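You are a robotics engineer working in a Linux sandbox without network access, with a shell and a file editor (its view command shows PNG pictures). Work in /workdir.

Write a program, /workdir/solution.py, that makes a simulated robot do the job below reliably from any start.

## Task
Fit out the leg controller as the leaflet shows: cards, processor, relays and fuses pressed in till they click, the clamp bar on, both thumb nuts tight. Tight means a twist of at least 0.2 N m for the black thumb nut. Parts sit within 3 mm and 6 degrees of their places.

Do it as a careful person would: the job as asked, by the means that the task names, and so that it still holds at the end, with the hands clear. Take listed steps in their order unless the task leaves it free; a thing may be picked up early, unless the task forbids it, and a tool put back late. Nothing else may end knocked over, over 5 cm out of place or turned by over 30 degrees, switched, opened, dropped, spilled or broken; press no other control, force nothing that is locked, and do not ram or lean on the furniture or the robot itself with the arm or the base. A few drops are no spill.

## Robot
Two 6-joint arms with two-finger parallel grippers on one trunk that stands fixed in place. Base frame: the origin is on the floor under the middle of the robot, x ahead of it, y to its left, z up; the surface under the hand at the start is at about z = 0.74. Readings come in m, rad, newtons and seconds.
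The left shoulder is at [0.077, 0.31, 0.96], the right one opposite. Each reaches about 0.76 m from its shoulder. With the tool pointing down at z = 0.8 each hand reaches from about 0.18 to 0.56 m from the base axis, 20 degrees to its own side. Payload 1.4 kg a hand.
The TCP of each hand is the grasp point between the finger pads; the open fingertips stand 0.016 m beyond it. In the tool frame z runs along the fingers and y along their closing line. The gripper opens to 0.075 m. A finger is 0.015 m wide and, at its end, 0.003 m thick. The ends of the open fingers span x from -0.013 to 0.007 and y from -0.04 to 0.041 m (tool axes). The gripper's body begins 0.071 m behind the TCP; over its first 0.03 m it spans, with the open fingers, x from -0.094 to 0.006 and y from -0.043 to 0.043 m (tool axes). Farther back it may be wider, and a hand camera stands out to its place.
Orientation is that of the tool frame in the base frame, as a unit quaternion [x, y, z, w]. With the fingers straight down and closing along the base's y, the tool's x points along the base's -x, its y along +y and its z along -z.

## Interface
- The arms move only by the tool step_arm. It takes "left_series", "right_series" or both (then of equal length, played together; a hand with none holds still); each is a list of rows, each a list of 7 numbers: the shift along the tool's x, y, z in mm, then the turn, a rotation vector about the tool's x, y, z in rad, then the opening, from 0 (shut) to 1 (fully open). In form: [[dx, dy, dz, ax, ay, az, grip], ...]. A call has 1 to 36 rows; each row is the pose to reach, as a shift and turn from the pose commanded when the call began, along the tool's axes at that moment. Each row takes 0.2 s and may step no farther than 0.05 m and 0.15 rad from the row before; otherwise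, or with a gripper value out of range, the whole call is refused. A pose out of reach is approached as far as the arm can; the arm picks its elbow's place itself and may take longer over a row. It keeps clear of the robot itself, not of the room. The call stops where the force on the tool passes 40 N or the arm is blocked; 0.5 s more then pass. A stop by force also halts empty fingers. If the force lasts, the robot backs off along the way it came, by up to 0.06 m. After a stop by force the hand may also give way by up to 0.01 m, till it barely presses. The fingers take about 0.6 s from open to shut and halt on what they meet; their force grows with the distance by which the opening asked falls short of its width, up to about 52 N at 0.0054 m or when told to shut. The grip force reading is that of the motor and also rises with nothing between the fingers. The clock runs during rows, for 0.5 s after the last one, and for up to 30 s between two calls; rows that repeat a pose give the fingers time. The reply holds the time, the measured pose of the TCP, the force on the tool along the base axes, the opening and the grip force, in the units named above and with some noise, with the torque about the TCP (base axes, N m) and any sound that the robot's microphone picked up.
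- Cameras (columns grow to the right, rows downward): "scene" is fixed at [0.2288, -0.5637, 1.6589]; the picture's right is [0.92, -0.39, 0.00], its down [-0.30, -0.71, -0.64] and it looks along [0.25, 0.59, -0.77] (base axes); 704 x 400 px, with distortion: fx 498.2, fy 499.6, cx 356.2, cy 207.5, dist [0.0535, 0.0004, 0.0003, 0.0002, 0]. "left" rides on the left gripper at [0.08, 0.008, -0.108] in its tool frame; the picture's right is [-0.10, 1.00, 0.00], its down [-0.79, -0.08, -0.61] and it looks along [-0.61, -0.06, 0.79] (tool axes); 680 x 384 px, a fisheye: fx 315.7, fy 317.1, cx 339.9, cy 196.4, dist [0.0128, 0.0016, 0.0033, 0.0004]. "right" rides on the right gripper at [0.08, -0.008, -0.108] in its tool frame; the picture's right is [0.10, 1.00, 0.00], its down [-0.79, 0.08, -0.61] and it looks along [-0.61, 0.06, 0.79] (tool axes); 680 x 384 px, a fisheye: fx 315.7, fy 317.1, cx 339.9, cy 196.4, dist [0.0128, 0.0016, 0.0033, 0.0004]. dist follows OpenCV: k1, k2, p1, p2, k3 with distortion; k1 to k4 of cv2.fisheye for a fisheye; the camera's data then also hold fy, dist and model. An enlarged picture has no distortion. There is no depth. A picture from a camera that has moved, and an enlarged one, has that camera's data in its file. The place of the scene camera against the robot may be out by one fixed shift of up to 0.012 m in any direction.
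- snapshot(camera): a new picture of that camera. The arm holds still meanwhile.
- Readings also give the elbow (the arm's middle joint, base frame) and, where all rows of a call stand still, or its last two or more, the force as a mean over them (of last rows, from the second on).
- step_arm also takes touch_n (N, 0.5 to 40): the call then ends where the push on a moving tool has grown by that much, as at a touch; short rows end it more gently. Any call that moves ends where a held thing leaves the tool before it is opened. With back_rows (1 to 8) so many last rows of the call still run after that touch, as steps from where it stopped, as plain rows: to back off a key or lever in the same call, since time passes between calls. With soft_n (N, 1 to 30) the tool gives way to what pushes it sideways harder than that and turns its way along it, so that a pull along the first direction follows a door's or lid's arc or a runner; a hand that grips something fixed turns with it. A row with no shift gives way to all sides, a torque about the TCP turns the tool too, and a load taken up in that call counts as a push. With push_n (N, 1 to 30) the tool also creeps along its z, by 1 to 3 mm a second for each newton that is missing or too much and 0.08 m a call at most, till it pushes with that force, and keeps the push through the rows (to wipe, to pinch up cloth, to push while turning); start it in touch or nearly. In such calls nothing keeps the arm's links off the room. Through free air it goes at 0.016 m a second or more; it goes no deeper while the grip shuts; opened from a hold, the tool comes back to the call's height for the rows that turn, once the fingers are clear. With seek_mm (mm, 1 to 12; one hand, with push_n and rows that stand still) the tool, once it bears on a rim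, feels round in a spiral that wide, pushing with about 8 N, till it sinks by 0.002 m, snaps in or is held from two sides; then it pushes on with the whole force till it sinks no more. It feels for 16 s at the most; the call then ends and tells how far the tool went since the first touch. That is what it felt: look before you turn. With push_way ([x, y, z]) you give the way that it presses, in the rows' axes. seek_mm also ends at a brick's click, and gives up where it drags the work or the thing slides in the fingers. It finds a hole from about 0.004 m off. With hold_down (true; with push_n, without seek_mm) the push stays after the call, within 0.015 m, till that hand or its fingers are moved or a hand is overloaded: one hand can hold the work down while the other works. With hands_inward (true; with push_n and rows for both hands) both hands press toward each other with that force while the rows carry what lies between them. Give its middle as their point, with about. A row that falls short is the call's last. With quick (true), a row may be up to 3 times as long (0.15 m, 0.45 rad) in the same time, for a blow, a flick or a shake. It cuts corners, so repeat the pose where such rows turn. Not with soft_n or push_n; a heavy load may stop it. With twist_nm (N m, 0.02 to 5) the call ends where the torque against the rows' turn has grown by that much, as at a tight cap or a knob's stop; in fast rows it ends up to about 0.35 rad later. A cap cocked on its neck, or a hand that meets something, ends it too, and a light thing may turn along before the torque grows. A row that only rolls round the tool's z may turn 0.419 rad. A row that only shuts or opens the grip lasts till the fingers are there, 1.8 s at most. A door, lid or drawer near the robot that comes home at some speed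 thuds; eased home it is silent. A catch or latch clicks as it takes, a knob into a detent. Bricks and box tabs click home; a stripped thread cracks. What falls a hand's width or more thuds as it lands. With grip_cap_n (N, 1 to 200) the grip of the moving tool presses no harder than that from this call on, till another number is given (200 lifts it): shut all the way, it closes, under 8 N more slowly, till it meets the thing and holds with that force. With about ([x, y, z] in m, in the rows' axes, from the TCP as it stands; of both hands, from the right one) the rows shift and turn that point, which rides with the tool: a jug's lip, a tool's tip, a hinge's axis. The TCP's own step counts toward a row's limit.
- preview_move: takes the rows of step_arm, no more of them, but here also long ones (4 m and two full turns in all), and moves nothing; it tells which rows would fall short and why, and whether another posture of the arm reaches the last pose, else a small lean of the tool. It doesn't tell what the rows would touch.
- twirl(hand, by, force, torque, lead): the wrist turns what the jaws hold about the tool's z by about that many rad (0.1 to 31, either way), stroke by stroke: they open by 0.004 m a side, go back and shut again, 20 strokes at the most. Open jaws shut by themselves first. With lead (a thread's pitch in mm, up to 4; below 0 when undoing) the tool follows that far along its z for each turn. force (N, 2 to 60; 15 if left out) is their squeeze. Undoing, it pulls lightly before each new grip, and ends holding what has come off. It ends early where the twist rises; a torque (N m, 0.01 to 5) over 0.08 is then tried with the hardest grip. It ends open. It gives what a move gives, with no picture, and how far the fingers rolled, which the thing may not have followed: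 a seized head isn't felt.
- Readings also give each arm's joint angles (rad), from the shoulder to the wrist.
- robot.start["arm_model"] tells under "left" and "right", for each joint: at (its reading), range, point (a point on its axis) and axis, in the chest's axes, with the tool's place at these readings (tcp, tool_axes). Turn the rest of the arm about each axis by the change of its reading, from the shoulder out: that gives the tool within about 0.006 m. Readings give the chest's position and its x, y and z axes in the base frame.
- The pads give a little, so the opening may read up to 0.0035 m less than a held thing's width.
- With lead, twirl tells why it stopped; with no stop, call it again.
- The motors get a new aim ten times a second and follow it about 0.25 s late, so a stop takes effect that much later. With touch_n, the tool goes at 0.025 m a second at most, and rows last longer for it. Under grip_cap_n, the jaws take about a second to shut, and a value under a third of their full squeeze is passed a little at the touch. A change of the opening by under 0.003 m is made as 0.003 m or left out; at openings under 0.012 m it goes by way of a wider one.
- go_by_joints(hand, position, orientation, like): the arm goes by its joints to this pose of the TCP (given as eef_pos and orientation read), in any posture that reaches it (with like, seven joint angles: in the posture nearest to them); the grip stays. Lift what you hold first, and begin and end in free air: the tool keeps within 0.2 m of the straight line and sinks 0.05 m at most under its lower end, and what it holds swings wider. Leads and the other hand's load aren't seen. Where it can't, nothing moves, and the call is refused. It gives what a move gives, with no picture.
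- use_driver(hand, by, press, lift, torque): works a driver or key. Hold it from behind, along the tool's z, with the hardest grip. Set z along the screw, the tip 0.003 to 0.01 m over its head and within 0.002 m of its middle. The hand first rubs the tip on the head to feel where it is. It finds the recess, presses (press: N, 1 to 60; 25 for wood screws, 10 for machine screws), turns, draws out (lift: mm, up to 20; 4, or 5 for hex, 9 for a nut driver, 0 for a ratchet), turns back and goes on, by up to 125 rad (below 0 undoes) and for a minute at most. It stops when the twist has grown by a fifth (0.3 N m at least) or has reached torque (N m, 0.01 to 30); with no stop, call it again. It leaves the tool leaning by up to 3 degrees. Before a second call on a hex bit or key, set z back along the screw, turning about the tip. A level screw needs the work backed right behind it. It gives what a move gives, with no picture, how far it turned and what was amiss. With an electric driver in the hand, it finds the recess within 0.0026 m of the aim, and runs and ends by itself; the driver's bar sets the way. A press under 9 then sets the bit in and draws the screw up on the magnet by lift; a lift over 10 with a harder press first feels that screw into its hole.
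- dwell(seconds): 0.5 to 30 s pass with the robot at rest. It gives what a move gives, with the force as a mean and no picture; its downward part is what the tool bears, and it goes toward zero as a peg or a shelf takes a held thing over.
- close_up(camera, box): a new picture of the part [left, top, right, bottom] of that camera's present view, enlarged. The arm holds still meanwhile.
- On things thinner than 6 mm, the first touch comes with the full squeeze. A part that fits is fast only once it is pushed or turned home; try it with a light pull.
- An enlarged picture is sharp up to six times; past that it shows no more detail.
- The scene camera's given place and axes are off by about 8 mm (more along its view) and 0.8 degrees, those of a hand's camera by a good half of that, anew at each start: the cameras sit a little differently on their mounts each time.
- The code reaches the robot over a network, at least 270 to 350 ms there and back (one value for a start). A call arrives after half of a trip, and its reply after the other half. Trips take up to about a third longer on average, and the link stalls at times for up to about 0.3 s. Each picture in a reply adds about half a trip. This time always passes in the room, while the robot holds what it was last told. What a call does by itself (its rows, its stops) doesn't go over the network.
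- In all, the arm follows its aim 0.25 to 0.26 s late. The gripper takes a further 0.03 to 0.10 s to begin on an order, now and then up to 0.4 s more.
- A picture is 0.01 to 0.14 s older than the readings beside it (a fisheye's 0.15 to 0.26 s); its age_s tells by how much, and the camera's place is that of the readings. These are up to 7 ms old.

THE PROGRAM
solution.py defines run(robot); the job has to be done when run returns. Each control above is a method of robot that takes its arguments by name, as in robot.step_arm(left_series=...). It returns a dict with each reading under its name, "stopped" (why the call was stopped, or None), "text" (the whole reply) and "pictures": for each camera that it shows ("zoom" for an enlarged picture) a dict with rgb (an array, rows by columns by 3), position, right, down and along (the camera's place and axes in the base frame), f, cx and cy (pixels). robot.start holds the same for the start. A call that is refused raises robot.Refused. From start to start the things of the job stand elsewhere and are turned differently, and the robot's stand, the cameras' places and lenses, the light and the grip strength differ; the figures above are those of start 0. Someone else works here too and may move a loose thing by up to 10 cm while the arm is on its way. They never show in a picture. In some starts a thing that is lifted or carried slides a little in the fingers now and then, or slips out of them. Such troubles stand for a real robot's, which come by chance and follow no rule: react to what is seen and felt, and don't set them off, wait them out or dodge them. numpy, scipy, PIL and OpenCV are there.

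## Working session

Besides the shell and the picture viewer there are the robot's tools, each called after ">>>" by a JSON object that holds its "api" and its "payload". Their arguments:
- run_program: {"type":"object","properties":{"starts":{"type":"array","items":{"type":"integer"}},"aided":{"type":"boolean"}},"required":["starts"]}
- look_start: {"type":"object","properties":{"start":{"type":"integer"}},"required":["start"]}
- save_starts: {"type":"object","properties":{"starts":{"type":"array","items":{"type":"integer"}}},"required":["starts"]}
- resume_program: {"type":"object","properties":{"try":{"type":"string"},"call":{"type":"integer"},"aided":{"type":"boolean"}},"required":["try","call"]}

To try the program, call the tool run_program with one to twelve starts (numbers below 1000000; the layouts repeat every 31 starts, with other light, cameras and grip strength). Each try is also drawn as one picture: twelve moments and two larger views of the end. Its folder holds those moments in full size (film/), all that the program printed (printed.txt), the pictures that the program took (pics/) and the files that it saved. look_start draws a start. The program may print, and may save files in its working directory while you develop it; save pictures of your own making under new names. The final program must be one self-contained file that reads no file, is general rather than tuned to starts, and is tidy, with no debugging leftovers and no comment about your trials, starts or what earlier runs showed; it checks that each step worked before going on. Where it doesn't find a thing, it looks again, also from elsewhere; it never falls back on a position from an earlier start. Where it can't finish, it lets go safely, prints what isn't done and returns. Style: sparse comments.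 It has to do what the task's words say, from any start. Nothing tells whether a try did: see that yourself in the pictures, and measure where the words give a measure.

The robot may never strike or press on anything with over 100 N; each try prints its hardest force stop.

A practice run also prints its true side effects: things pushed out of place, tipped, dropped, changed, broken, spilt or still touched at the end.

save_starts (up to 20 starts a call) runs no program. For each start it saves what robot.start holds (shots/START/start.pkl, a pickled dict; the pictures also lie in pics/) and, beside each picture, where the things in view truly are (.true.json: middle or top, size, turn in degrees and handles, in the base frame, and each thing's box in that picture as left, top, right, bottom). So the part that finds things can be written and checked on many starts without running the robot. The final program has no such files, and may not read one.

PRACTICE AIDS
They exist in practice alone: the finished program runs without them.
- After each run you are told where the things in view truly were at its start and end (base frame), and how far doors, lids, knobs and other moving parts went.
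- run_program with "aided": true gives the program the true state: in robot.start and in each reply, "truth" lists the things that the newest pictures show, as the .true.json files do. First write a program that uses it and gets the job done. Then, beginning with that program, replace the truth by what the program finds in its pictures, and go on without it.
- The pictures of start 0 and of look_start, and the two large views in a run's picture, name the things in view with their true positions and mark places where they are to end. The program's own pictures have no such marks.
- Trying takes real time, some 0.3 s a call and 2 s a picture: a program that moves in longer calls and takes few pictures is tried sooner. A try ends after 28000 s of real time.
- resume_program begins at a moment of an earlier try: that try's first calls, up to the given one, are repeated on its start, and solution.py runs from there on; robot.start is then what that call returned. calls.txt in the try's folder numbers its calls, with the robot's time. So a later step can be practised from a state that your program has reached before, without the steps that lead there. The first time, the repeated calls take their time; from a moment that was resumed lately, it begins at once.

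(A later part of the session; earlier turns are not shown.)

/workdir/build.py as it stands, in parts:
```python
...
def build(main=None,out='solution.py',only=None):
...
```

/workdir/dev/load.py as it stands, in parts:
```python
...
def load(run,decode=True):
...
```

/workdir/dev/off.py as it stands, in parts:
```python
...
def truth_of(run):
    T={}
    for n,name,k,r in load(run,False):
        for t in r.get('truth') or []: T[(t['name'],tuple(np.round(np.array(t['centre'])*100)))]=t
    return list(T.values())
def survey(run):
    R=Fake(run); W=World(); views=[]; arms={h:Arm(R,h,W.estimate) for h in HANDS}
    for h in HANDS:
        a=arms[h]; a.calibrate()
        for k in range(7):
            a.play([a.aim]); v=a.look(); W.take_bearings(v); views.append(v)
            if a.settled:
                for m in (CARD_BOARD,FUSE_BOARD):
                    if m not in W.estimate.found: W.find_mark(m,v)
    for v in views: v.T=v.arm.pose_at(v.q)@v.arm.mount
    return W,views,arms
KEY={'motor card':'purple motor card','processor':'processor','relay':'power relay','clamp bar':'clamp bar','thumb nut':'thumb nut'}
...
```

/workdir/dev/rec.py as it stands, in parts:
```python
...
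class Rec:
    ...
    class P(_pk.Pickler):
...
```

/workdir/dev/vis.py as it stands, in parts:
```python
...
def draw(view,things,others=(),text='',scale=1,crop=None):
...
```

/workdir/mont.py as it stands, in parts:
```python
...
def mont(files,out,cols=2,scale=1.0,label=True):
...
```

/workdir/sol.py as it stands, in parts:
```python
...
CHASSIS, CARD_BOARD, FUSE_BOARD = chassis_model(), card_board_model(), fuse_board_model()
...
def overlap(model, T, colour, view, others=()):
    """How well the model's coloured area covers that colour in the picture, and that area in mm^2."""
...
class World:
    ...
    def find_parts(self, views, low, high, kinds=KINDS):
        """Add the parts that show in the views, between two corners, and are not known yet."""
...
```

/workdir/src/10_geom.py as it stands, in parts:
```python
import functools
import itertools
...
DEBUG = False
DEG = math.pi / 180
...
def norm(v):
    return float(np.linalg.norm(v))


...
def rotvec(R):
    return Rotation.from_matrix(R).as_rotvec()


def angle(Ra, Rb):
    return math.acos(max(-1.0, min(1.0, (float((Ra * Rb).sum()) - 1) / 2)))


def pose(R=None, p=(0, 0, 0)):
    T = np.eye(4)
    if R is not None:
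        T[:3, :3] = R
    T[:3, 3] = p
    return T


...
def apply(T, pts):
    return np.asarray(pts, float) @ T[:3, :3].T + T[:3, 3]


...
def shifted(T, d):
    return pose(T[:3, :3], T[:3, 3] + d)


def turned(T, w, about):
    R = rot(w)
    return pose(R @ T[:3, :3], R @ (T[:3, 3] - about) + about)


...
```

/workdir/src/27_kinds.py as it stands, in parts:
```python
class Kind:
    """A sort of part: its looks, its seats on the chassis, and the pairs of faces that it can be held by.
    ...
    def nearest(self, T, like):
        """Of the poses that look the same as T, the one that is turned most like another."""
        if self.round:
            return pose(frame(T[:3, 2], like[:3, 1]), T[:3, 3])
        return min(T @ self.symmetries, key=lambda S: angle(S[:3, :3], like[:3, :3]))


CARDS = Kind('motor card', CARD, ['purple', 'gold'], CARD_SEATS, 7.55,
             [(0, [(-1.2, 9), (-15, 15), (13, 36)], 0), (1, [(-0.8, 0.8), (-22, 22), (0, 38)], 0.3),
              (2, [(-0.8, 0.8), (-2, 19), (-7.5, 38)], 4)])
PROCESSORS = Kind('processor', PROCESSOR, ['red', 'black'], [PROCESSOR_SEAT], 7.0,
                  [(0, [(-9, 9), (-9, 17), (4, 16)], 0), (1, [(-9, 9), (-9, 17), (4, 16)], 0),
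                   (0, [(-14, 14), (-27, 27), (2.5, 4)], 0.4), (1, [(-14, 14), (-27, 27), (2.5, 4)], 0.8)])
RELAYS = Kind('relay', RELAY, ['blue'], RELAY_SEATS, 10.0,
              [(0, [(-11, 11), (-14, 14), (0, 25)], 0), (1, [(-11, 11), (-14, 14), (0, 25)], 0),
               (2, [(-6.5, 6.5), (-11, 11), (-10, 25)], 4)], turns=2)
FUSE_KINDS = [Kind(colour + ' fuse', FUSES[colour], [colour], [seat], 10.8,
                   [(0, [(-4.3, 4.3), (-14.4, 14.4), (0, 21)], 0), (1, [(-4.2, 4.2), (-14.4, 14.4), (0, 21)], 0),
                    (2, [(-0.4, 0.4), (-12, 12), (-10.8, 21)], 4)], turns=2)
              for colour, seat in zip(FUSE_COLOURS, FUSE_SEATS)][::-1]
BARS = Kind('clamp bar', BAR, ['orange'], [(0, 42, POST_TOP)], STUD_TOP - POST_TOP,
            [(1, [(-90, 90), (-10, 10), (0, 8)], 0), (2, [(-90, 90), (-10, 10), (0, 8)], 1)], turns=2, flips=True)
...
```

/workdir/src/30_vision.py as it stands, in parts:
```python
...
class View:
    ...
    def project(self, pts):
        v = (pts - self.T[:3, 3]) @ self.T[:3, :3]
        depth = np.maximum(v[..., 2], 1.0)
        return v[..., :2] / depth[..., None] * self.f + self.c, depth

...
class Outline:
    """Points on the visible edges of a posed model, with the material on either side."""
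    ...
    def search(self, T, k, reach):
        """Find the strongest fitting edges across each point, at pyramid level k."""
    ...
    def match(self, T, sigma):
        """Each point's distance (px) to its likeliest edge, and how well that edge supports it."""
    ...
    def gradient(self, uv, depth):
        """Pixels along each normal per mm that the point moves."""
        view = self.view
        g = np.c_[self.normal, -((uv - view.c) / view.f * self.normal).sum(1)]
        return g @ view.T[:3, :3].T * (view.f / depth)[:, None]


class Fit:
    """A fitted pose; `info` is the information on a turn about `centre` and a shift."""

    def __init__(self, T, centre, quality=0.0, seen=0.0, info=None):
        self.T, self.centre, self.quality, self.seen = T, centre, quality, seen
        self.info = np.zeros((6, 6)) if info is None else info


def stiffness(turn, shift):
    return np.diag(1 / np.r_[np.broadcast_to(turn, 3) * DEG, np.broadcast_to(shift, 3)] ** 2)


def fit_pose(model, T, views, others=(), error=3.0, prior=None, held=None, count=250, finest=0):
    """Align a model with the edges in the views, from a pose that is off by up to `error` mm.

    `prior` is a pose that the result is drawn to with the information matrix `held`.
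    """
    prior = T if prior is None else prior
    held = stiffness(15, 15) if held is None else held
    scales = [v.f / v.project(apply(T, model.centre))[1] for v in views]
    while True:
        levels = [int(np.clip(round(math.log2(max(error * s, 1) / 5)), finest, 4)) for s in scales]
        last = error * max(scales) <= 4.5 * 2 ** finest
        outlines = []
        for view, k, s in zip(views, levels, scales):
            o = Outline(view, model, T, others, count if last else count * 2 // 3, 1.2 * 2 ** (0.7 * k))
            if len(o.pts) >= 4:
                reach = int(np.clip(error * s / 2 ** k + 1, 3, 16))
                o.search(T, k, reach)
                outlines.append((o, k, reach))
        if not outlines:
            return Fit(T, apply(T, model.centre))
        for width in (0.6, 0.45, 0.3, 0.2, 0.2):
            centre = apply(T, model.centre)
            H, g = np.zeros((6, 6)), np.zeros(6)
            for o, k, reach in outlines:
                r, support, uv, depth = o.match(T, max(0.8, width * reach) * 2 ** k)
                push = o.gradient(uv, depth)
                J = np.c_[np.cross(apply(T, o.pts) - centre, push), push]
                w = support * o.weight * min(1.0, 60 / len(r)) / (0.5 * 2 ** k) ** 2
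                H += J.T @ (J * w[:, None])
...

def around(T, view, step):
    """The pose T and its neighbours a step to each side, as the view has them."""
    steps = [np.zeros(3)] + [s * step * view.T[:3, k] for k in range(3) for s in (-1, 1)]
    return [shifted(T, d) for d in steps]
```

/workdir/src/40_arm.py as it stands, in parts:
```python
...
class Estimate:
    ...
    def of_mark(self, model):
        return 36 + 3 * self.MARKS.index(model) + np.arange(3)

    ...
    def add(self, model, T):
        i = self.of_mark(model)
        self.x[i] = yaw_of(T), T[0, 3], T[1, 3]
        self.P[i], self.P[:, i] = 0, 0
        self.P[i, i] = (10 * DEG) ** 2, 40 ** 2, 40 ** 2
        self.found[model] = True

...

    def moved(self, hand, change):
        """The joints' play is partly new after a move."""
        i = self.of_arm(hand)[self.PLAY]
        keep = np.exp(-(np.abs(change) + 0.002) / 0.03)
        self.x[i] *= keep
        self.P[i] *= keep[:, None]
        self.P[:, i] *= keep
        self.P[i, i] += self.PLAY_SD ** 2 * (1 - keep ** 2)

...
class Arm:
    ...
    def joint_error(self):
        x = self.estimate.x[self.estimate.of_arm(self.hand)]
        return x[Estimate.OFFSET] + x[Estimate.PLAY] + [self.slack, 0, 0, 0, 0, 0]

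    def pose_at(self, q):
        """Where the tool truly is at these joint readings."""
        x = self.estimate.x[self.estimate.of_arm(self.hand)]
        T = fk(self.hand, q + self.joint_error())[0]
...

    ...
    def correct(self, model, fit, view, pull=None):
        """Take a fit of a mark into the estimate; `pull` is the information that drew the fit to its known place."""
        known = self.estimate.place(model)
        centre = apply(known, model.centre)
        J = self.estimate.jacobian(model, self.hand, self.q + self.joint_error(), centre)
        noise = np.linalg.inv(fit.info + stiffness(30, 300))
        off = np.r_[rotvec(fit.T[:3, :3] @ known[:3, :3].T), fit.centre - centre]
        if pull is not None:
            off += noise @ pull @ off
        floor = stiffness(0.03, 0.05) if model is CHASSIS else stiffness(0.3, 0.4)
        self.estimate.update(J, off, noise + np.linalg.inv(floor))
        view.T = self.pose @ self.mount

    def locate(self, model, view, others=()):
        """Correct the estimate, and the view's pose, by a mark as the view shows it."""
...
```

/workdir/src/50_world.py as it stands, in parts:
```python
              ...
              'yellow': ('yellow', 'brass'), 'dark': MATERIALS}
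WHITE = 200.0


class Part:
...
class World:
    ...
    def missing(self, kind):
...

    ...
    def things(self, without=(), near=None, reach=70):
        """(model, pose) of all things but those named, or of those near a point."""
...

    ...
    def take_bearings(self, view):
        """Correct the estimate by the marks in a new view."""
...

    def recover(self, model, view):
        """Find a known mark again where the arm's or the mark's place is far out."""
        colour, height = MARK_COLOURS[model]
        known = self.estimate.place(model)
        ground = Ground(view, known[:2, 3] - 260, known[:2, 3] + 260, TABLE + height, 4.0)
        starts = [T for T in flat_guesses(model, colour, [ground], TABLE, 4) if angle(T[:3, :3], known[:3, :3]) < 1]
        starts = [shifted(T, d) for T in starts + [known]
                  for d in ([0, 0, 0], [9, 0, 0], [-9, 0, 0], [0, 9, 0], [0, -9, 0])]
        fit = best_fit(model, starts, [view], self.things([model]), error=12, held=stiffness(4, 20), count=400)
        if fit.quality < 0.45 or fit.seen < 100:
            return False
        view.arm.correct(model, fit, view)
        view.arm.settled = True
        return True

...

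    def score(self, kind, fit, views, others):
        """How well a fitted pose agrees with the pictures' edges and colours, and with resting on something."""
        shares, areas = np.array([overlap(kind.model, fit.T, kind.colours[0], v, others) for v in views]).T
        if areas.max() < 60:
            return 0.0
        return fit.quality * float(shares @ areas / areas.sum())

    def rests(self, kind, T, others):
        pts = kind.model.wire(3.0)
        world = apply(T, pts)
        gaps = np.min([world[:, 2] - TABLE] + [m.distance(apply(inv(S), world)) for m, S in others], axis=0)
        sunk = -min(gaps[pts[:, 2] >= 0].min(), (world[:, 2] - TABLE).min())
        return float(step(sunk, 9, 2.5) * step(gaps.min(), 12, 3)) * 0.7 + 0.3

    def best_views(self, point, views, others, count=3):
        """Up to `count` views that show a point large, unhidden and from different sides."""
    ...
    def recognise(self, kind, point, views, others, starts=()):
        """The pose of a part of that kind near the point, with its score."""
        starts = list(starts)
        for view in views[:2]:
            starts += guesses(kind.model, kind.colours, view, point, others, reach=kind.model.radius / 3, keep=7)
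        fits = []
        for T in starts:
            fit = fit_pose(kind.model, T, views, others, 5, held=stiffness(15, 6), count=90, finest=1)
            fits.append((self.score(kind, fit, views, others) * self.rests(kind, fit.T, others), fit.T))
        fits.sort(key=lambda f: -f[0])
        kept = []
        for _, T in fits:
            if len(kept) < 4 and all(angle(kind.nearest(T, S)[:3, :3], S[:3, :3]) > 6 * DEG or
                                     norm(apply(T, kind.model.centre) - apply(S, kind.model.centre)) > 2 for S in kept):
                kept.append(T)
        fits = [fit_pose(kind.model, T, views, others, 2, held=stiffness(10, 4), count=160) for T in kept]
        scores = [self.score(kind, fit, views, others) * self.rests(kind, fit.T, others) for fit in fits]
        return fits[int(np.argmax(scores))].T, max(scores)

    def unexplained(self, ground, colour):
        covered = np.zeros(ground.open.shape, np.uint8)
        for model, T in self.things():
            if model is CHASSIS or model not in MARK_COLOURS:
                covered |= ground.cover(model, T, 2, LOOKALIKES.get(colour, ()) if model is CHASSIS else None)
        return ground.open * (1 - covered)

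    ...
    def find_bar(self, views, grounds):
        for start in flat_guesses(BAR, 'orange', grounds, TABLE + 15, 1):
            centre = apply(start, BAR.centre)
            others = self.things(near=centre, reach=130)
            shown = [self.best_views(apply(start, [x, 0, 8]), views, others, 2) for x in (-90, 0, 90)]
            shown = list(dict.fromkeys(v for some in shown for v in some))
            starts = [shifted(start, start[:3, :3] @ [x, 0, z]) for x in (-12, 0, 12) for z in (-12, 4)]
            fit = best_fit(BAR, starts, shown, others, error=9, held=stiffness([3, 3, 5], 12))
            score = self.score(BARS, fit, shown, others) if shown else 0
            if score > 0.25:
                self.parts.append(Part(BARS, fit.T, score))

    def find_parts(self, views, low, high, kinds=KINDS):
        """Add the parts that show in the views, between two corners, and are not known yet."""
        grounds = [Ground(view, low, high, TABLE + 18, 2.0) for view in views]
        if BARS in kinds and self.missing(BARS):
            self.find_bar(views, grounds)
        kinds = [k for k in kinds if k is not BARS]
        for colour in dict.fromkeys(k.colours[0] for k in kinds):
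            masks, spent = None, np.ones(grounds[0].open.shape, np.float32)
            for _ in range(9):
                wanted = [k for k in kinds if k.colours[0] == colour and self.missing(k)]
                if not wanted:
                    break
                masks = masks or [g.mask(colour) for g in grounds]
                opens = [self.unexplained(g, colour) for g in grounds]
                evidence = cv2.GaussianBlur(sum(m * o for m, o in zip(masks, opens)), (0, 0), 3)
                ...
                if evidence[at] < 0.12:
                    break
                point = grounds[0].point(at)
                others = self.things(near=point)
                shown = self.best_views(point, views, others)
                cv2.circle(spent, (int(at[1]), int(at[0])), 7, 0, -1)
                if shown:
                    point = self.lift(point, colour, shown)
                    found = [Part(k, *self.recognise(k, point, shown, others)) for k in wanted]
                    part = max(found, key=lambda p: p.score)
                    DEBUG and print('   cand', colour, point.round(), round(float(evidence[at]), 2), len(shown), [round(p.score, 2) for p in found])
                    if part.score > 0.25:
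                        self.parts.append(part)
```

View /workdir/tmp/a.png

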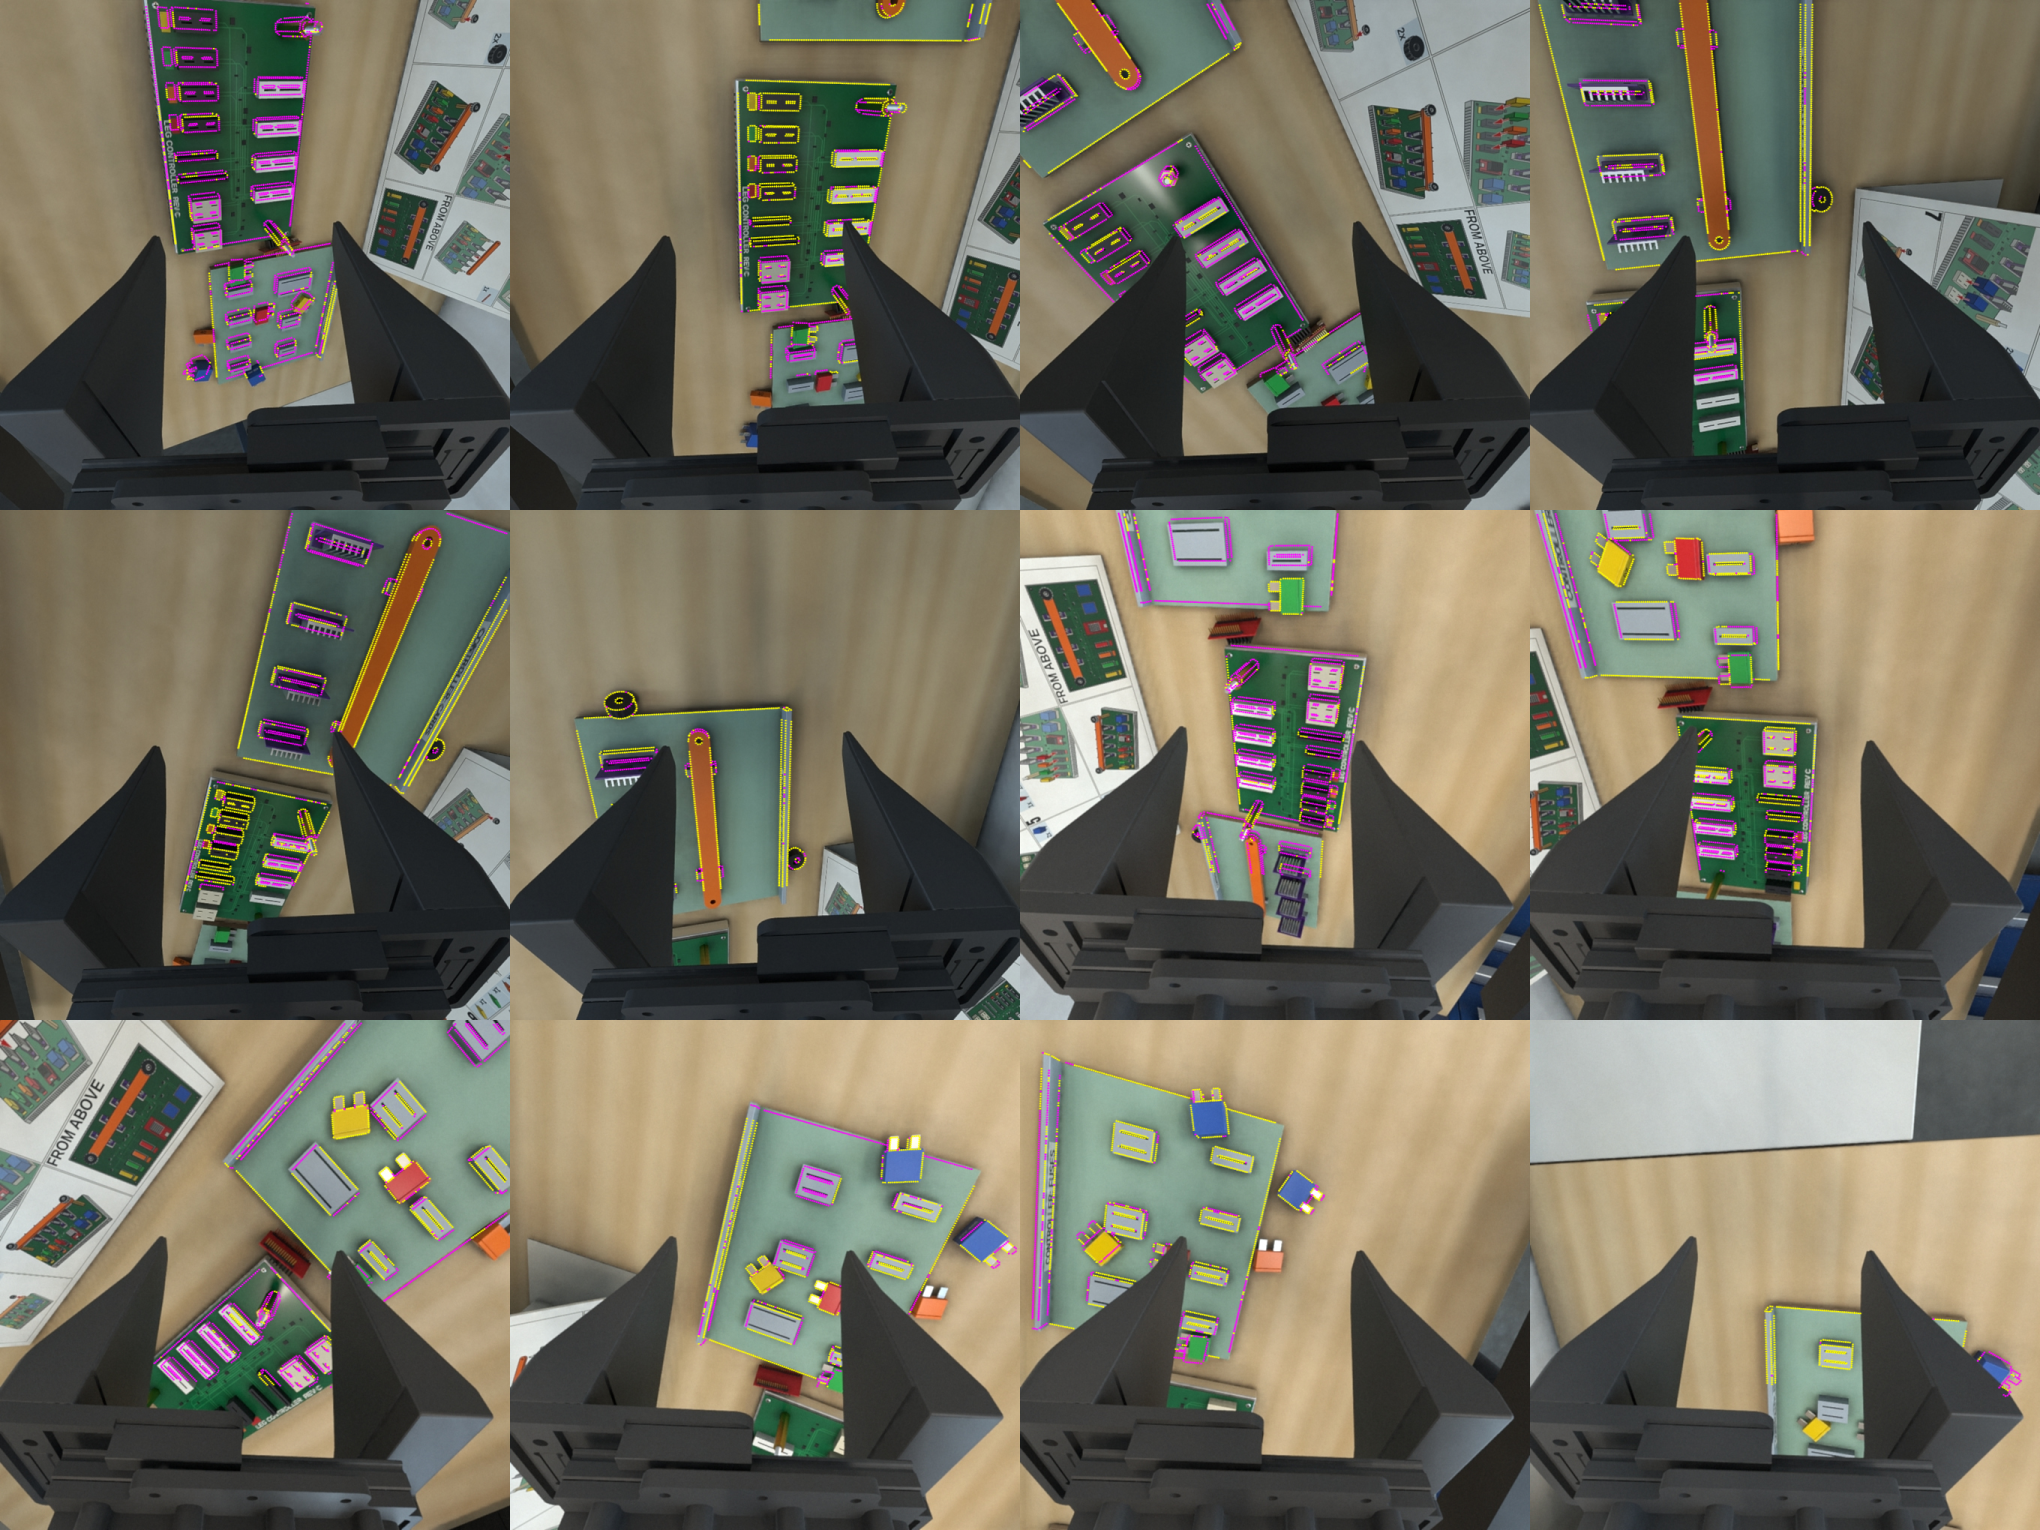

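```bash
cd /workdir; export OMP_NUM_THREADS=1 OPENBLAS_NUM_THREADS=1; python3 - <<'E'
import json,glob,numpy as np,math
np.set_printoptions(precision=1,suppress=True,linewidth=170)
# part poses relative to the boards
for s in range(31):
    T={}
    for f in glob.glob(f'shots/{s}/pics/*.true.json'):
        for t in json.load(open(f)) if isinstance(json.load(open(f)),list) else json.load(open(f))['things']:
            T[(t['name'],tuple(np.round(np.array(t['centre'])*100)))]=t
    T=list(T.values())
    if s==0: print(T[0])
    out=[]
    for t in T:
        if t['tilt']<6 and any(k in t['name'] for k in ('purple motor card','processor','blade fuse','power relay','thumb nut','clamp bar')):
            for b in T:
                if 'board' in b['name']:
                    a=b['yaw']*math.pi/180; d=(np.array(t['centre'])-b['centre'])*1000
                    l=np.array([d[0]*math.cos(a)+d[1]*math.sin(a),-d[0]*math.sin(a)+d[1]*math.cos(a),t['centre'][2]*1000-740])
                    if abs(l[0])<125 and abs(l[1])<100 and 'nut' not in t['name'] and 'bar' not in t['name']: out.append(f"{t['name'].split()[-1 if 'proc' not in t['name'] else 1][:4]}{l.round().astype(int)}y{(t['yaw']-b['yaw']+180)%360-180:.0f}")
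    print(s,' '.join(out))
E
```

```text
{'name': 'leg controller chassis', 'centre': [0.47, 0.054, 0.785], 'size': [0.24, 0.15, 0.09], 'yaw': 34.0, 'tilt': 0, 'foot_top_z': [0.74, 0.83], 'box': [70, 189, 187, 298]}
0 card[-82 -58  35]y0 card[-26 -58  35]y0
1 proc[-120   13   22]y-87
2 proc[-60 -28  23]y45
3 card[-80 -58  35]y0 card[-25 -58  35]y0
4 card[-81 -58  35]y0 card[-25 -57  35]y0
5 card[-82 -57  35]y0 card[-26 -58  35]y0 card[ 30 -58  35]y0
6 card[-82 -58  35]y0 card[-26 -58  35]y0 card[ 30 -58  35]y0
7 card[-82 -57  35]y0 card[-26 -58  35]y0 card[ 30 -58  35]y0
8 card[-82 -57  35]y0 card[-25 -57  35]y0 card[ 87 -58  35]y0
9 card[-82 -58  35]y0 card[-26 -58  35]y0 card[ 30 -58  35]y0 card[ 86 -58  35]y0
10 proc[-112   23   22]y169
11 card[-81 -58  35]y0 card[-25 -58  35]y0 card[ 31 -58  35]y0
12 card[-81 -58  35]y0 card[-25 -58  35]y0
13 card[-82 -58  35]y0 card[-26 -58  35]y0 card[ 30 -58  35]y0
14 card[-81 -58  35]y0 card[-25 -57  35]y0
15 card[-81 -56  35]y0 card[-25 -57  35]y0 card[ 31 -57  35]y0
16 card[-81 -57  35]y0 card[-25 -57  35]y0 card[ 31 -58  35]y0 card[ 86 -58  35]y0
17 card[-81 -58  35]y0 card[-25 -58  35]y0 card[ 31 -58  35]y0 card[ 87 -58  35]y0
18 card[-81 -58  35]y0 card[-25 -58  35]y0 card[ 31 -58  35]y0
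19 card[-81 -58  35]y0 card[-25 -58  35]y0 card[ 31 -58  35]y0
20 proc[-72  25  24]y0
21 card[-82 -57  35]y0 card[-26 -58  35]y0 card[ 30 -59  35]y0
22 card[-82 -58  35]y0 card[-26 -58  35]y0 card[ 30 -58  35]y0
23 card[-81 -58  35]y0 card[-25 -58  35]y0
24 card[-81 -57  35]y0 card[-25 -58  35]y0 card[ 30 -58  35]y0 card[ 86 -58  35]y0
25 card[-81 -58  35]y0 card[-25 -58  35]y0 card[ 31 -58  35]y0 card[ 87 -58  35]y0
26 fuse[-84 -62  28]y0 proc[-72  25  24]y0
27 card[-81 -59  35]y0 card[-27 -58  35]y1 card[ 86 -58  35]y0
28 card[-82 -58  35]y0 card[-26 -58  35]y0 card[ 30 -58  35]y0
29 card[-82 -58  35]y0 card[-26 -58  35]y0
30 card[-82 -58  35]y0 card[-26 -58  35]y0 card[ 30 -58  35]y0
```

```bash
cd /workdir; export OMP_NUM_THREADS=1 OPENBLAS_NUM_THREADS=1; python3 - <<'E'
import re
s=open('src/30_vision.py').read()
a=s.index('class Fit:'); b=s.index('def around(')
s=s[:a]+'''class Fit:
    """A fitted pose; `info` is the information on a turn about `centre` and a shift."""

    def __init__(self, T, centre, views, quality=0.0, seen=0.0, info=np.zeros((6, 6))):
        self.T, self.centre, self.views, self.quality, self.seen, self.info = T, centre, views, quality, seen, info


def stiffness(turn, shift):
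    return np.diag(1 / np.r_[np.broadcast_to(turn, 3) * DEG, np.broadcast_to(shift, 3)] ** 2)


def fit_pose(model, T, views, others=(), error=3.0, held=stiffness(15, 15), count=250, finest=0, play=0.001):
    """Align a model with the edges in the views, from a pose that is off by up to `error` mm.

    The information matrix `held` draws it to that first pose. Each view may itself be off by about `play` mm.
    """
    start, views = T, [copy.copy(v) for v in views]
    scales = [v.f / v.project(apply(T, model.centre))[1] for v in views]
    strayed = np.zeros(2 * len(views))
    prior = np.eye(6 + len(strayed)) / play ** 2
    prior[:6, :6] = held
    while True:
        last = error * max(scales) <= 4.5 * 2 ** finest
        outlines = []
        for i, (view, s) in enumerate(zip(views, scales)):
            k = int(np.clip(round(math.log2(max(error * s, 1) / 5)), finest, 4))
            o = Outline(view, model, T, others, count if last else count * 2 // 3, 1.2 * 2 ** (0.7 * k))
            if len(o.pts) >= 4:
                reach = int(np.clip(error * s / 2 ** k + 1, 3, 16))
                o.search(T, k, reach)
                outlines.append((o, k, reach, np.r_[:6, 6 + 2 * i, 7 + 2 * i]))
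        if not outlines:
            return Fit(T, apply(T, model.centre), views)
        for width in (0.6, 0.45, 0.3, 0.2, 0.2):
            centre = apply(T, model.centre)
            H, g = np.zeros(prior.shape), np.zeros(len(prior))
            for o, k, reach, i in outlines:
                r, support, uv, depth = o.match(T, max(0.8, width * reach) * 2 ** k)
                push = o.gradient(uv, depth)
                J = np.c_[np.cross(apply(T, o.pts) - centre, push), push, -push @ o.view.T[:3, :2]]
                w = support * o.weight * min(1.0, 60 / len(r)) / (0.5 * 2 ** k) ** 2
                H[np.ix_(i, i)] += J.T @ (J * w[:, None])
                g[i] += J.T @ (r * w)
            away = np.r_[rotvec(start[:3, :3] @ T[:3, :3].T), apply(start, model.centre) - centre, -strayed]
            d = np.linalg.solve(H + prior, g + prior @ away)
            T = shifted(turned(T, d[:3], centre), d[3:6])
            strayed += d[6:]
            for view, shift in zip(views, d[6:].reshape(-1, 2)):
                view.T = shifted(view.T, view.T[:3, :2] @ shift)
        if last:
            break
        error *= 0.5
    good = sum((o.match(T, 1.2 * 2 ** k)[1] * o.weight).sum() for o, k, _, _ in outlines)
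    seen = sum(o.weight.sum() for o, _, _, _ in outlines)
    info = H[:6, :6] - H[:6, 6:] @ np.linalg.solve((H + prior)[6:, 6:], H[6:, :6])
    return Fit(T, apply(T, model.centre), views, good / seen, seen, info)


def best_fit(model, starts, views, others=(), error=3.0, count=250, **options):
    """Try each starting pose coarsely, then finish the most promising ones."""
    rough = [fit_pose(model, T, views, others, error, count=count // 2, finest=1, **options) for T in starts]
    rough.sort(key=lambda fit: -fit.quality)
    kept = []
    for fit in rough:
        if len(kept) < 3 and fit.quality > 0.75 * rough[0].quality and all(
                norm(fit.centre - k.centre) > 1 or angle(fit.T[:3, :3], k.T[:3, :3]) > 2 * DEG for k in kept):
            kept.append(fit)
    fine = [fit_pose(model, fit.T, fit.views, others, 1 + error / 8, count=count, **options)
            for fit in kept or rough[:1]]
    return max(fine, key=lambda fit: fit.quality)


'''+s[b:]
open('src/30_vision.py','w').write(s)
s=open('src/10_geom.py').read()
s=s.replace('import functools','import copy\nimport functools'); open('src/10_geom.py','w').write(s)

s=open('src/27_kinds.py').read()
s=s.replace("KINDS = [","""HOLDERS = ([(CARDS, CARD_BOARD, (x, -58.1, 20.1)) for x in (-84, -28, 28, 84)] +
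           [(PROCESSORS, FUSE_BOARD, (-72, 25, 19.3))] + [(RELAYS, FUSE_BOARD, (x, 24.9, 22)) for x in (5, 77)] +
           [(kind, FUSE_BOARD, (x, -62.1, 23.2)) for kind in FUSE_KINDS for x in (-84, -28, 28, 84)])
KINDS = [""")
open('src/27_kinds.py','w').write(s)

s=open('src/40_arm.py').read()
s=s.replace("self.hand, self.q + self.joint_error(), centre)","self.hand, view.q + self.joint_error(), centre)")
s=s.replace("        view.T = self.pose @ self.mount\n\n    def locate","        view.T = self.pose_at(view.q) @ self.mount\n\n    def locate")
s=s.replace('''    def moved(self''','''    def fix(self, model):
        i = self.of_mark(model)
        self.P[i], self.P[:, i] = 0, 0

    def moved(self''')
s=s.replace('''        self.P[i], self.P[:, i] = 0, 0
        self.P[i, i] = (10''','''        self.fix(model)
        self.P[i, i] = (10''')
open('src/40_arm.py','w').write(s)

s=open('src/50_world.py').read()
s=s.replace('''    def recover(self''','''    def review(self, views):
        """Put earlier views right by what is known now."""
        for view in views:
            self.estimate.moved(view.arm.hand, np.ones(6))
            view.T = view.arm.pose_at(view.q) @ view.arm.mount
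            self.take_bearings(view)
            self.estimate.moved(view.arm.hand, np.ones(6))

    def recover(self''')
a=s.index('    def score('); b=s.index('    def rests(')
s=s[:a]+'''    def score(self, kind, fit, others):
        """How well a fitted pose agrees with the pictures' edges and colours, and with resting on something."""
        shares, areas = np.array([overlap(kind.model, fit.T, kind.colours[0], v, others) for v in fit.views]).T
        return fit.quality * float(shares @ areas / (areas.sum() + 20)) * self.rests(kind, fit.T, others)

'''+s[b:]
a=s.index('        fits = []\n        for T in starts'); b=s.index('    def unexplained(')
s=s[:a]+'''        rough = [fit_pose(kind.model, T, views, others, 5, stiffness(15, 6), 90, finest=1, play=VIEW_PLAY)
                 for T in starts]
        kept = []
        for fit in sorted(rough, key=lambda fit: -self.score(kind, fit, others)):
            if len(kept) < 4 and all(angle(kind.nearest(fit.T, k.T)[:3, :3], k.T[:3, :3]) > 6 * DEG or
                                     norm(fit.centre - k.centre) > 2 for k in kept):
                kept.append(fit)
        return max((self.refine(kind, fit.T, fit.views, others) for fit in kept), key=lambda part: part.score)

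    def refine(self, kind, T, views, others, error=2.0):
        fit = fit_pose(kind.model, T, views, others, error, stiffness(10, 4), 160, play=VIEW_PLAY)
        return Part(kind, fit.T, self.score(kind, fit, others))

    def find_in_holders(self, views, kinds):
        for kind, board, place in HOLDERS:
            if kind in kinds and self.missing(kind) and board in self.estimate.found:
                T = self.estimate.place(board) @ pose(None, place)
                centre = apply(T, kind.model.centre)
                others = self.things(near=centre)
                shown = self.best_views(centre, views, others)
                if shown and all(norm(p.centre - centre) > 10 for p in self.parts):
                    part = self.refine(kind, T, shown, others, 3)
                    DEBUG and print('   holder', kind.name, centre.round(), round(part.score, 2))
                    if part.score > 0.3:
                        self.parts.append(part)

'''+s[b:]
s=s.replace("WHITE = 200.0","WHITE = 200.0\nVIEW_PLAY = 0.7")
s=s.replace("held=stiffness([3, 3, 5], 12))","held=stiffness([3, 3, 5], 12), play=VIEW_PLAY)")
s=s.replace("self.score(BARS, fit, shown, others)","self.score(BARS, fit, others)")
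s=s.replace("        kinds = [k for k in kinds if k is not BARS]\n","        self.find_in_holders(views, kinds)\n        kinds = [k for k in kinds if k is not BARS]\n")
s=s.replace("[Part(k, *self.recognise(k, point, shown, others)) for k in wanted]","[self.recognise(k, point, shown, others) for k in wanted]")
s=s.replace("[round(p.score, 2) for p in found]","[round(float(p.score), 2) for p in found]")
open('src/50_world.py','w').write(s)
s=open('dev/off.py').read()
s=s.replace("    for v in views: v.T=v.arm.pose_at(v.q)@v.arm.mount\n","    W.estimate.fix(CHASSIS); W.review(views)\n")
open('dev/off.py','w').write(s)
E
cat > dev/both.sh <<'E'
export OMP_NUM_THREADS=1 OPENBLAS_NUM_THREADS=1; cd /workdir; python3 build.py
timeout 570 python3 -m dev.off p 017 018_start3 018_start43 > tmp/o1.txt 2>&1 &
timeout 570 python3 -m dev.off p 018_start46 018_start48 018_start5 018_start60 > tmp/o2.txt 2>&1; wait; cat tmp/o1.txt tmp/o2.txt | sed 's/\[array.*//'
E
bash dev/both.sh
```

```text
Traceback (most recent call last):
  File "/workdir/dev/off.py", line 1, in <module>
    from dev.vis import *
  File "/workdir/dev/vis.py", line 2, in <module>
    from sol import *
  File "/workdir/sol.py", line 462, in <module>
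    [(kind, FUSE_BOARD, (x, -62.1, 23.2)) for kind in FUSE_KINDS for x in (-84, -28, 28, 84)])
                                                      ^^^^^^^^^^
NameError: name 'FUSE_KINDS' is not defined
Traceback (most recent call last):
  File "/workdir/dev/off.py", line 1, in <module>
    from dev.vis import *
  File "/workdir/dev/vis.py", line 2, in <module>
    from sol import *
  File "/workdir/sol.py", line 462, in <module>
    [(kind, FUSE_BOARD, (x, -62.1, 23.2)) for kind in FUSE_KINDS for x in (-84, -28, 28, 84)])
                                                      ^^^^^^^^^^
NameError: name 'FUSE_KINDS' is not defined
```

```bash
cd /workdir; python3 - <<'E'
s=open('src/27_kinds.py').read()
h=s[s.index('FUSE_HOLDERS = (['):s.index('KINDS = [Kind(colour')]
s=s.replace(h,'FUSE_',1)
open('src/27_kinds.py','w').write(s)
E
tail -22 src/27_kinds.py | cut -c1-120; bash dev/both.sh
```

```text
CARDS = Kind('motor card', CARD, ['purple', 'gold'], CARD_SEATS, 7.55,
             [(0, [(-1.2, 9), (-15, 15), (13, 36)], 0), (1, [(-0.8, 0.8), (-22, 22), (0, 38)], 0.3),
              (2, [(-0.8, 0.8), (-2, 19), (-7.5, 38)], 4)])
PROCESSORS = Kind('processor', PROCESSOR, ['red', 'black'], [PROCESSOR_SEAT], 7.0,
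                  [(0, [(-9, 9), (-9, 17), (4, 16)], 0), (1, [(-9, 9), (-9, 17), (4, 16)], 0),
                   (0, [(-14, 14), (-27, 27), (2.5, 4)], 0.4), (1, [(-14, 14), (-27, 27), (2.5, 4)], 0.8)])
RELAYS = Kind('relay', RELAY, ['blue'], RELAY_SEATS, 10.0,
              [(0, [(-11, 11), (-14, 14), (0, 25)], 0), (1, [(-11, 11), (-14, 14), (0, 25)], 0),
               (2, [(-6.5, 6.5), (-11, 11), (-10, 25)], 4)], turns=2)
FUSE_KINDS = [Kind(colour + ' fuse', FUSES[colour], [colour], [seat], 10.8,
                   [(0, [(-4.3, 4.3), (-14.4, 14.4), (0, 21)], 0), (1, [(-4.2, 4.2), (-14.4, 14.4), (0, 21)], 0),
                    (2, [(-0.4, 0.4), (-12, 12), (-10.8, 21)], 4)], turns=2)
              for colour, seat in zip(FUSE_COLOURS, FUSE_SEATS)][::-1]
BARS = Kind('clamp bar', BAR, ['orange'], [(0, 42, POST_TOP)], STUD_TOP - POST_TOP,
            [(1, [(-90, 90), (-10, 10), (0, 8)], 0), (2, [(-90, 90), (-10, 10), (0, 8)], 1)], turns=2, flips=True)
NUTS = Kind('thumb nut', NUT, ['dark', 'gold'], [(*post, POST_TOP + BAR_HEIGHT) for post in POSTS],
            STUD_TOP - POST_TOP - BAR_HEIGHT,
            [(1, [(-0.5, 0.5), (-12.7, 12.7), (5, 15)], 0), (2, [(-6, 6), (-6, 6), (0, 15)], 1)], turns=24)
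HOLDERS = ([(CARDS, CARD_BOARD, (x, -58.1, 20.1)) for x in (-84, -28, 28, 84)] +
           [(PROCESSORS, FUSE_BOARD, (-72, 25, 19.3))] + [(RELAYS, FUSE_BOARD, (x, 24.9, 22)) for x in (5, 77)] +
           [(kind, FUSE_BOARD, (x, -62.1, 23.2)) for kind in FUSE_KINDS for x in (-84, -28, 28, 84)])
KINDS = [CARDS, PROCESSORS, RELAYS, *FUSE_KINDS, BARS, NUTS]
017_start0 [-2.  2.]/-0.5 [-1.  3.]/-0.1 [-2.  3.]/-0.4  
   mot:0.51/3 mot:0.48/3 mot:0.70/3 mot:0.52/4 pro:0.56/4 rel:0.34/12 rel:0.47/4 red:0.70/5 ora:0.60/4 gre:0.56/5 yel:0.53/4 cla:0.55/3 thu:0.62/3 thu:0.64/4 6.2
017_start14 [-7.  0.]/0.6 [-7.  1.]/-0.1 [-6.  0.]/0.2  
   MISS(motor card@[465. 413. 775.]) MISS(motor card@[476. 358. 775.]) mot:0.66/7 mot:0.33/7 pro:0.59/6 rel:0.72/6 rel:0.37/9 red:0.47/8 ora:0.79/4 gre:0.28/15WRONG(110 vs 88,0) yel:0.49/6 cla:0.49/7 thu:0.42/7WRONG(14 vs 0,0) thu:0.64/6 8.9
018_start34 [-3.  0.]/-0.1 [-2.  0.]/0.5 [-2.  0.]/0.0  
   mot:0.40/3 mot:0.51/3 MISS(motor card@[467. 351. 776.]) mot:0.57/3 pro:0.52/3 rel:0.57/3 rel:0.71/3 red:0.71/4 ora:0.48/5 gre:0.55/4 yel:0.75/3 cla:0.57/3 thu:0.62/7WRONG(16 vs 0,0) thu:0.58/4 7.4
018_start37 [-9. -2.]/0.2 [-8. -2.]/-0.3 [-11.  -3.]/0.0  
   mot:0.35/8 mot:0.37/8 MISS(motor card@[472. 299. 775.]) mot:0.48/9 pro:0.52/11 rel:0.43/13WRONG(7 vs 90,0) MISS(relay@[ 573. -275.  762.]) FALSE(relay@[ 557. -276.  755.] 0.37) red:0.30/11 ora:0.40/11 gre:0.27/10 yel:0.48/12 cla:0.41/9 thu:0.55/13WRONG(17 vs 0,0) thu:0.60/10WRONG(18 vs 0,0) 6.7
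018_start39 [-2.  3.]/0.5 [-3.  3.]/0.3 [1. 4.]/0.4  
   mot:0.36/4 mot:0.42/5 mot:0.28/4 mot:0.32/4 pro:0.53/5 rel:0.61/3 rel:0.62/5 red:0.74/4 ora:0.67/5 gre:0.64/4 yel:0.52/4 cla:0.39/7 thu:0.56/6 thu:0.62/6 5.0
018_start43 [-1. -2.]/-0.2 [-1. -2.]/0.0 [-1. -2.]/0.0  
   mot:0.36/3 mot:0.41/2 mot:0.56/3 mot:0.58/3 pro:0.55/2 rel:0.46/9WRONG(8 vs 90,0) rel:0.71/3 red:0.62/3 ora:0.51/4 gre:0.70/3 yel:0.66/3 cla:0.45/6 thu:0.59/3 thu:0.49/4 6.6
018_start46 [ 1. -7.]/0.2 [ 4. -7.]/-0.6 [ 1. -6.]/-0.3  
   mot:0.39/7 mot:0.37/7 mot:0.39/7 mot:0.48/7 pro:0.63/6 rel:0.62/7 rel:0.61/6 red:0.71/6 ora:0.62/7 gre:0.41/6 yel:0.65/13WRONG(117 vs 88,0) cla:0.66/8 thu:0.52/8 thu:0.67/7 5.5
018_start48 [-3. -3.]/-0.5 [-3. -3.]/-0.2 [-4. -3.]/0.1  
   mot:0.40/4 mot:0.42/4 mot:0.30/4 mot:0.31/4 pro:0.26/4 rel:0.54/6 rel:0.65/5 red:0.62/5 MISS(orange fuse@[ 417. -229.  750.]) gre:0.71/5 yel:0.60/6 cla:0.60/6 thu:0.61/4 thu:0.49/6 7.5
018_start50 [ 5. -2.]/-0.6 [ 9. -3.]/-0.6 [ 1. -4.]/-0.7  
   MISS(motor card@[464. 305. 775.]) mot:0.50/9 mot:0.37/8 mot:0.53/7 pro:0.27/12WRONG(3 vs 5,180) rel:0.55/2 rel:0.45/9 red:0.60/5 ora:0.30/11WRONG(98 vs 88,0) gre:0.53/4 yel:0.26/1WRONG(92 vs 180,0) cla:0.56/10 thu:0.63/9 thu:0.58/9 7.2
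018_start52 [-3.  1.]/0.5 [-4.  1.]/-0.2 [-3.  0.]/0.6  
   mot:0.49/4 mot:0.50/4 mot:0.26/4 mot:0.57/3 pro:0.60/3 rel:0.44/10 rel:0.68/2 red:0.56/4 ora:0.67/7 gre:0.40/4 yel:0.65/5 cla:0.57/5 thu:0.63/6 thu:0.69/3 5.6
018_start58 [-3.  2.]/0.0 [-4.  2.]/0.6 [-2.  1.]/0.2  
   mot:0.33/4 mot:0.35/4 mot:0.58/4 mot:0.48/3 pro:0.40/3 rel:0.33/9 rel:0.75/2 red:0.70/4 MISS(orange fuse@[ 413. -174.  756.]) FALSE(orange fuse@[ 781. -155.  759.] 0.31) gre:0.54/3 yel:0.53/1 cla:0.67/4 thu:0.62/5 thu:0.61/3 6.0
018_start60 [4. 3.]/0.5 [3. 3.]/0.2 [5. 3.]/0.2  
   mot:0.42/5 mot:0.41/5 mot:0.43/5 mot:0.34/4 pro:0.56/7 rel:0.58/7 rel:0.65/7 red:0.69/6 ora:0.49/6 gre:0.64/6 yel:0.67/6 cla:0.54/5 thu:0.44/5WRONG(10 vs 0,0) thu:0.65/5 5.9
```

```bash
cd /workdir; export OMP_NUM_THREADS=1 OPENBLAS_NUM_THREADS=1; cat > dev/crop.py <<'E'
from dev.off import *
# usage: run:x,y,z ...
ims=[];cache={}
for a in sys.argv[1:]:
    run,c=a.split(':'); c=np.array(eval(c),float)
    if run not in cache:
        W,views,arms=survey(run); W.find_parts(views,*BENCH); cache={run:(W,views)}
    W,views=cache[run]
    p=min(W.parts,key=lambda p:norm(p.centre-c))
    if norm(p.centre-c)>20: p=None
    others=W.things([p],c); sh=W.best_views(c,views,others)
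    if p: 
        f=fit_pose(p.model,p.T,sh,others,2,stiffness(.01,.01),160,play=VIEW_PLAY); sh=f.views
        print(a,round(f.quality,2),[np.round(overlap(p.model,f.T,p.kind.colours[0],v,others),2) for v in sh],W.rests(p.kind,p.T,others))
    row=[]
    for v in sh:
        uv,d=v.project(c); r=36*v.f/d; sc=150/r
        for k in (0,1):
            im=draw(v,[(p.model,p.T)] if p and k else [],others,scale=sc,crop=(uv[0]-r,uv[1]-r,uv[0]+r,uv[1]+r)); row.append(cv2.resize(im,(300,300)))
    ims+=row+[np.zeros((300,300,3),np.uint8)]*(6-len(row))
mont(ims,'tmp/a.png',6,1)
E
python3 -m dev.crop 017_start14:460,413,775 018_start48:469,296,775 018_start48:414,-232,750 018_start43:`python3 -c "
from dev.off import *
print(','.join(str(round(x*1000)) for x in [t for t in truth_of('018_start43') if 'power relay' in t['name']][0]['centre']))"` 018_start37:563,-278,762
```

```text
018_start48:469,296,775 0.56 [array([  0.41, 374.85]), array([  0.45, 526.64]), array([  0.65, 539.04])] 1.0
018_start43:534,-217,762 0.64 [array([   0.89, 1015.12]), array([  0.91, 829.33]), array([   0.91, 1124.29])] 0.7827255395742563
018_start37:563,-278,762 0.59 [array([   0.88, 1160.68]), array([  0.95, 831.25]), array([   0.84, 1015.12])] 0.7423962299640361
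```

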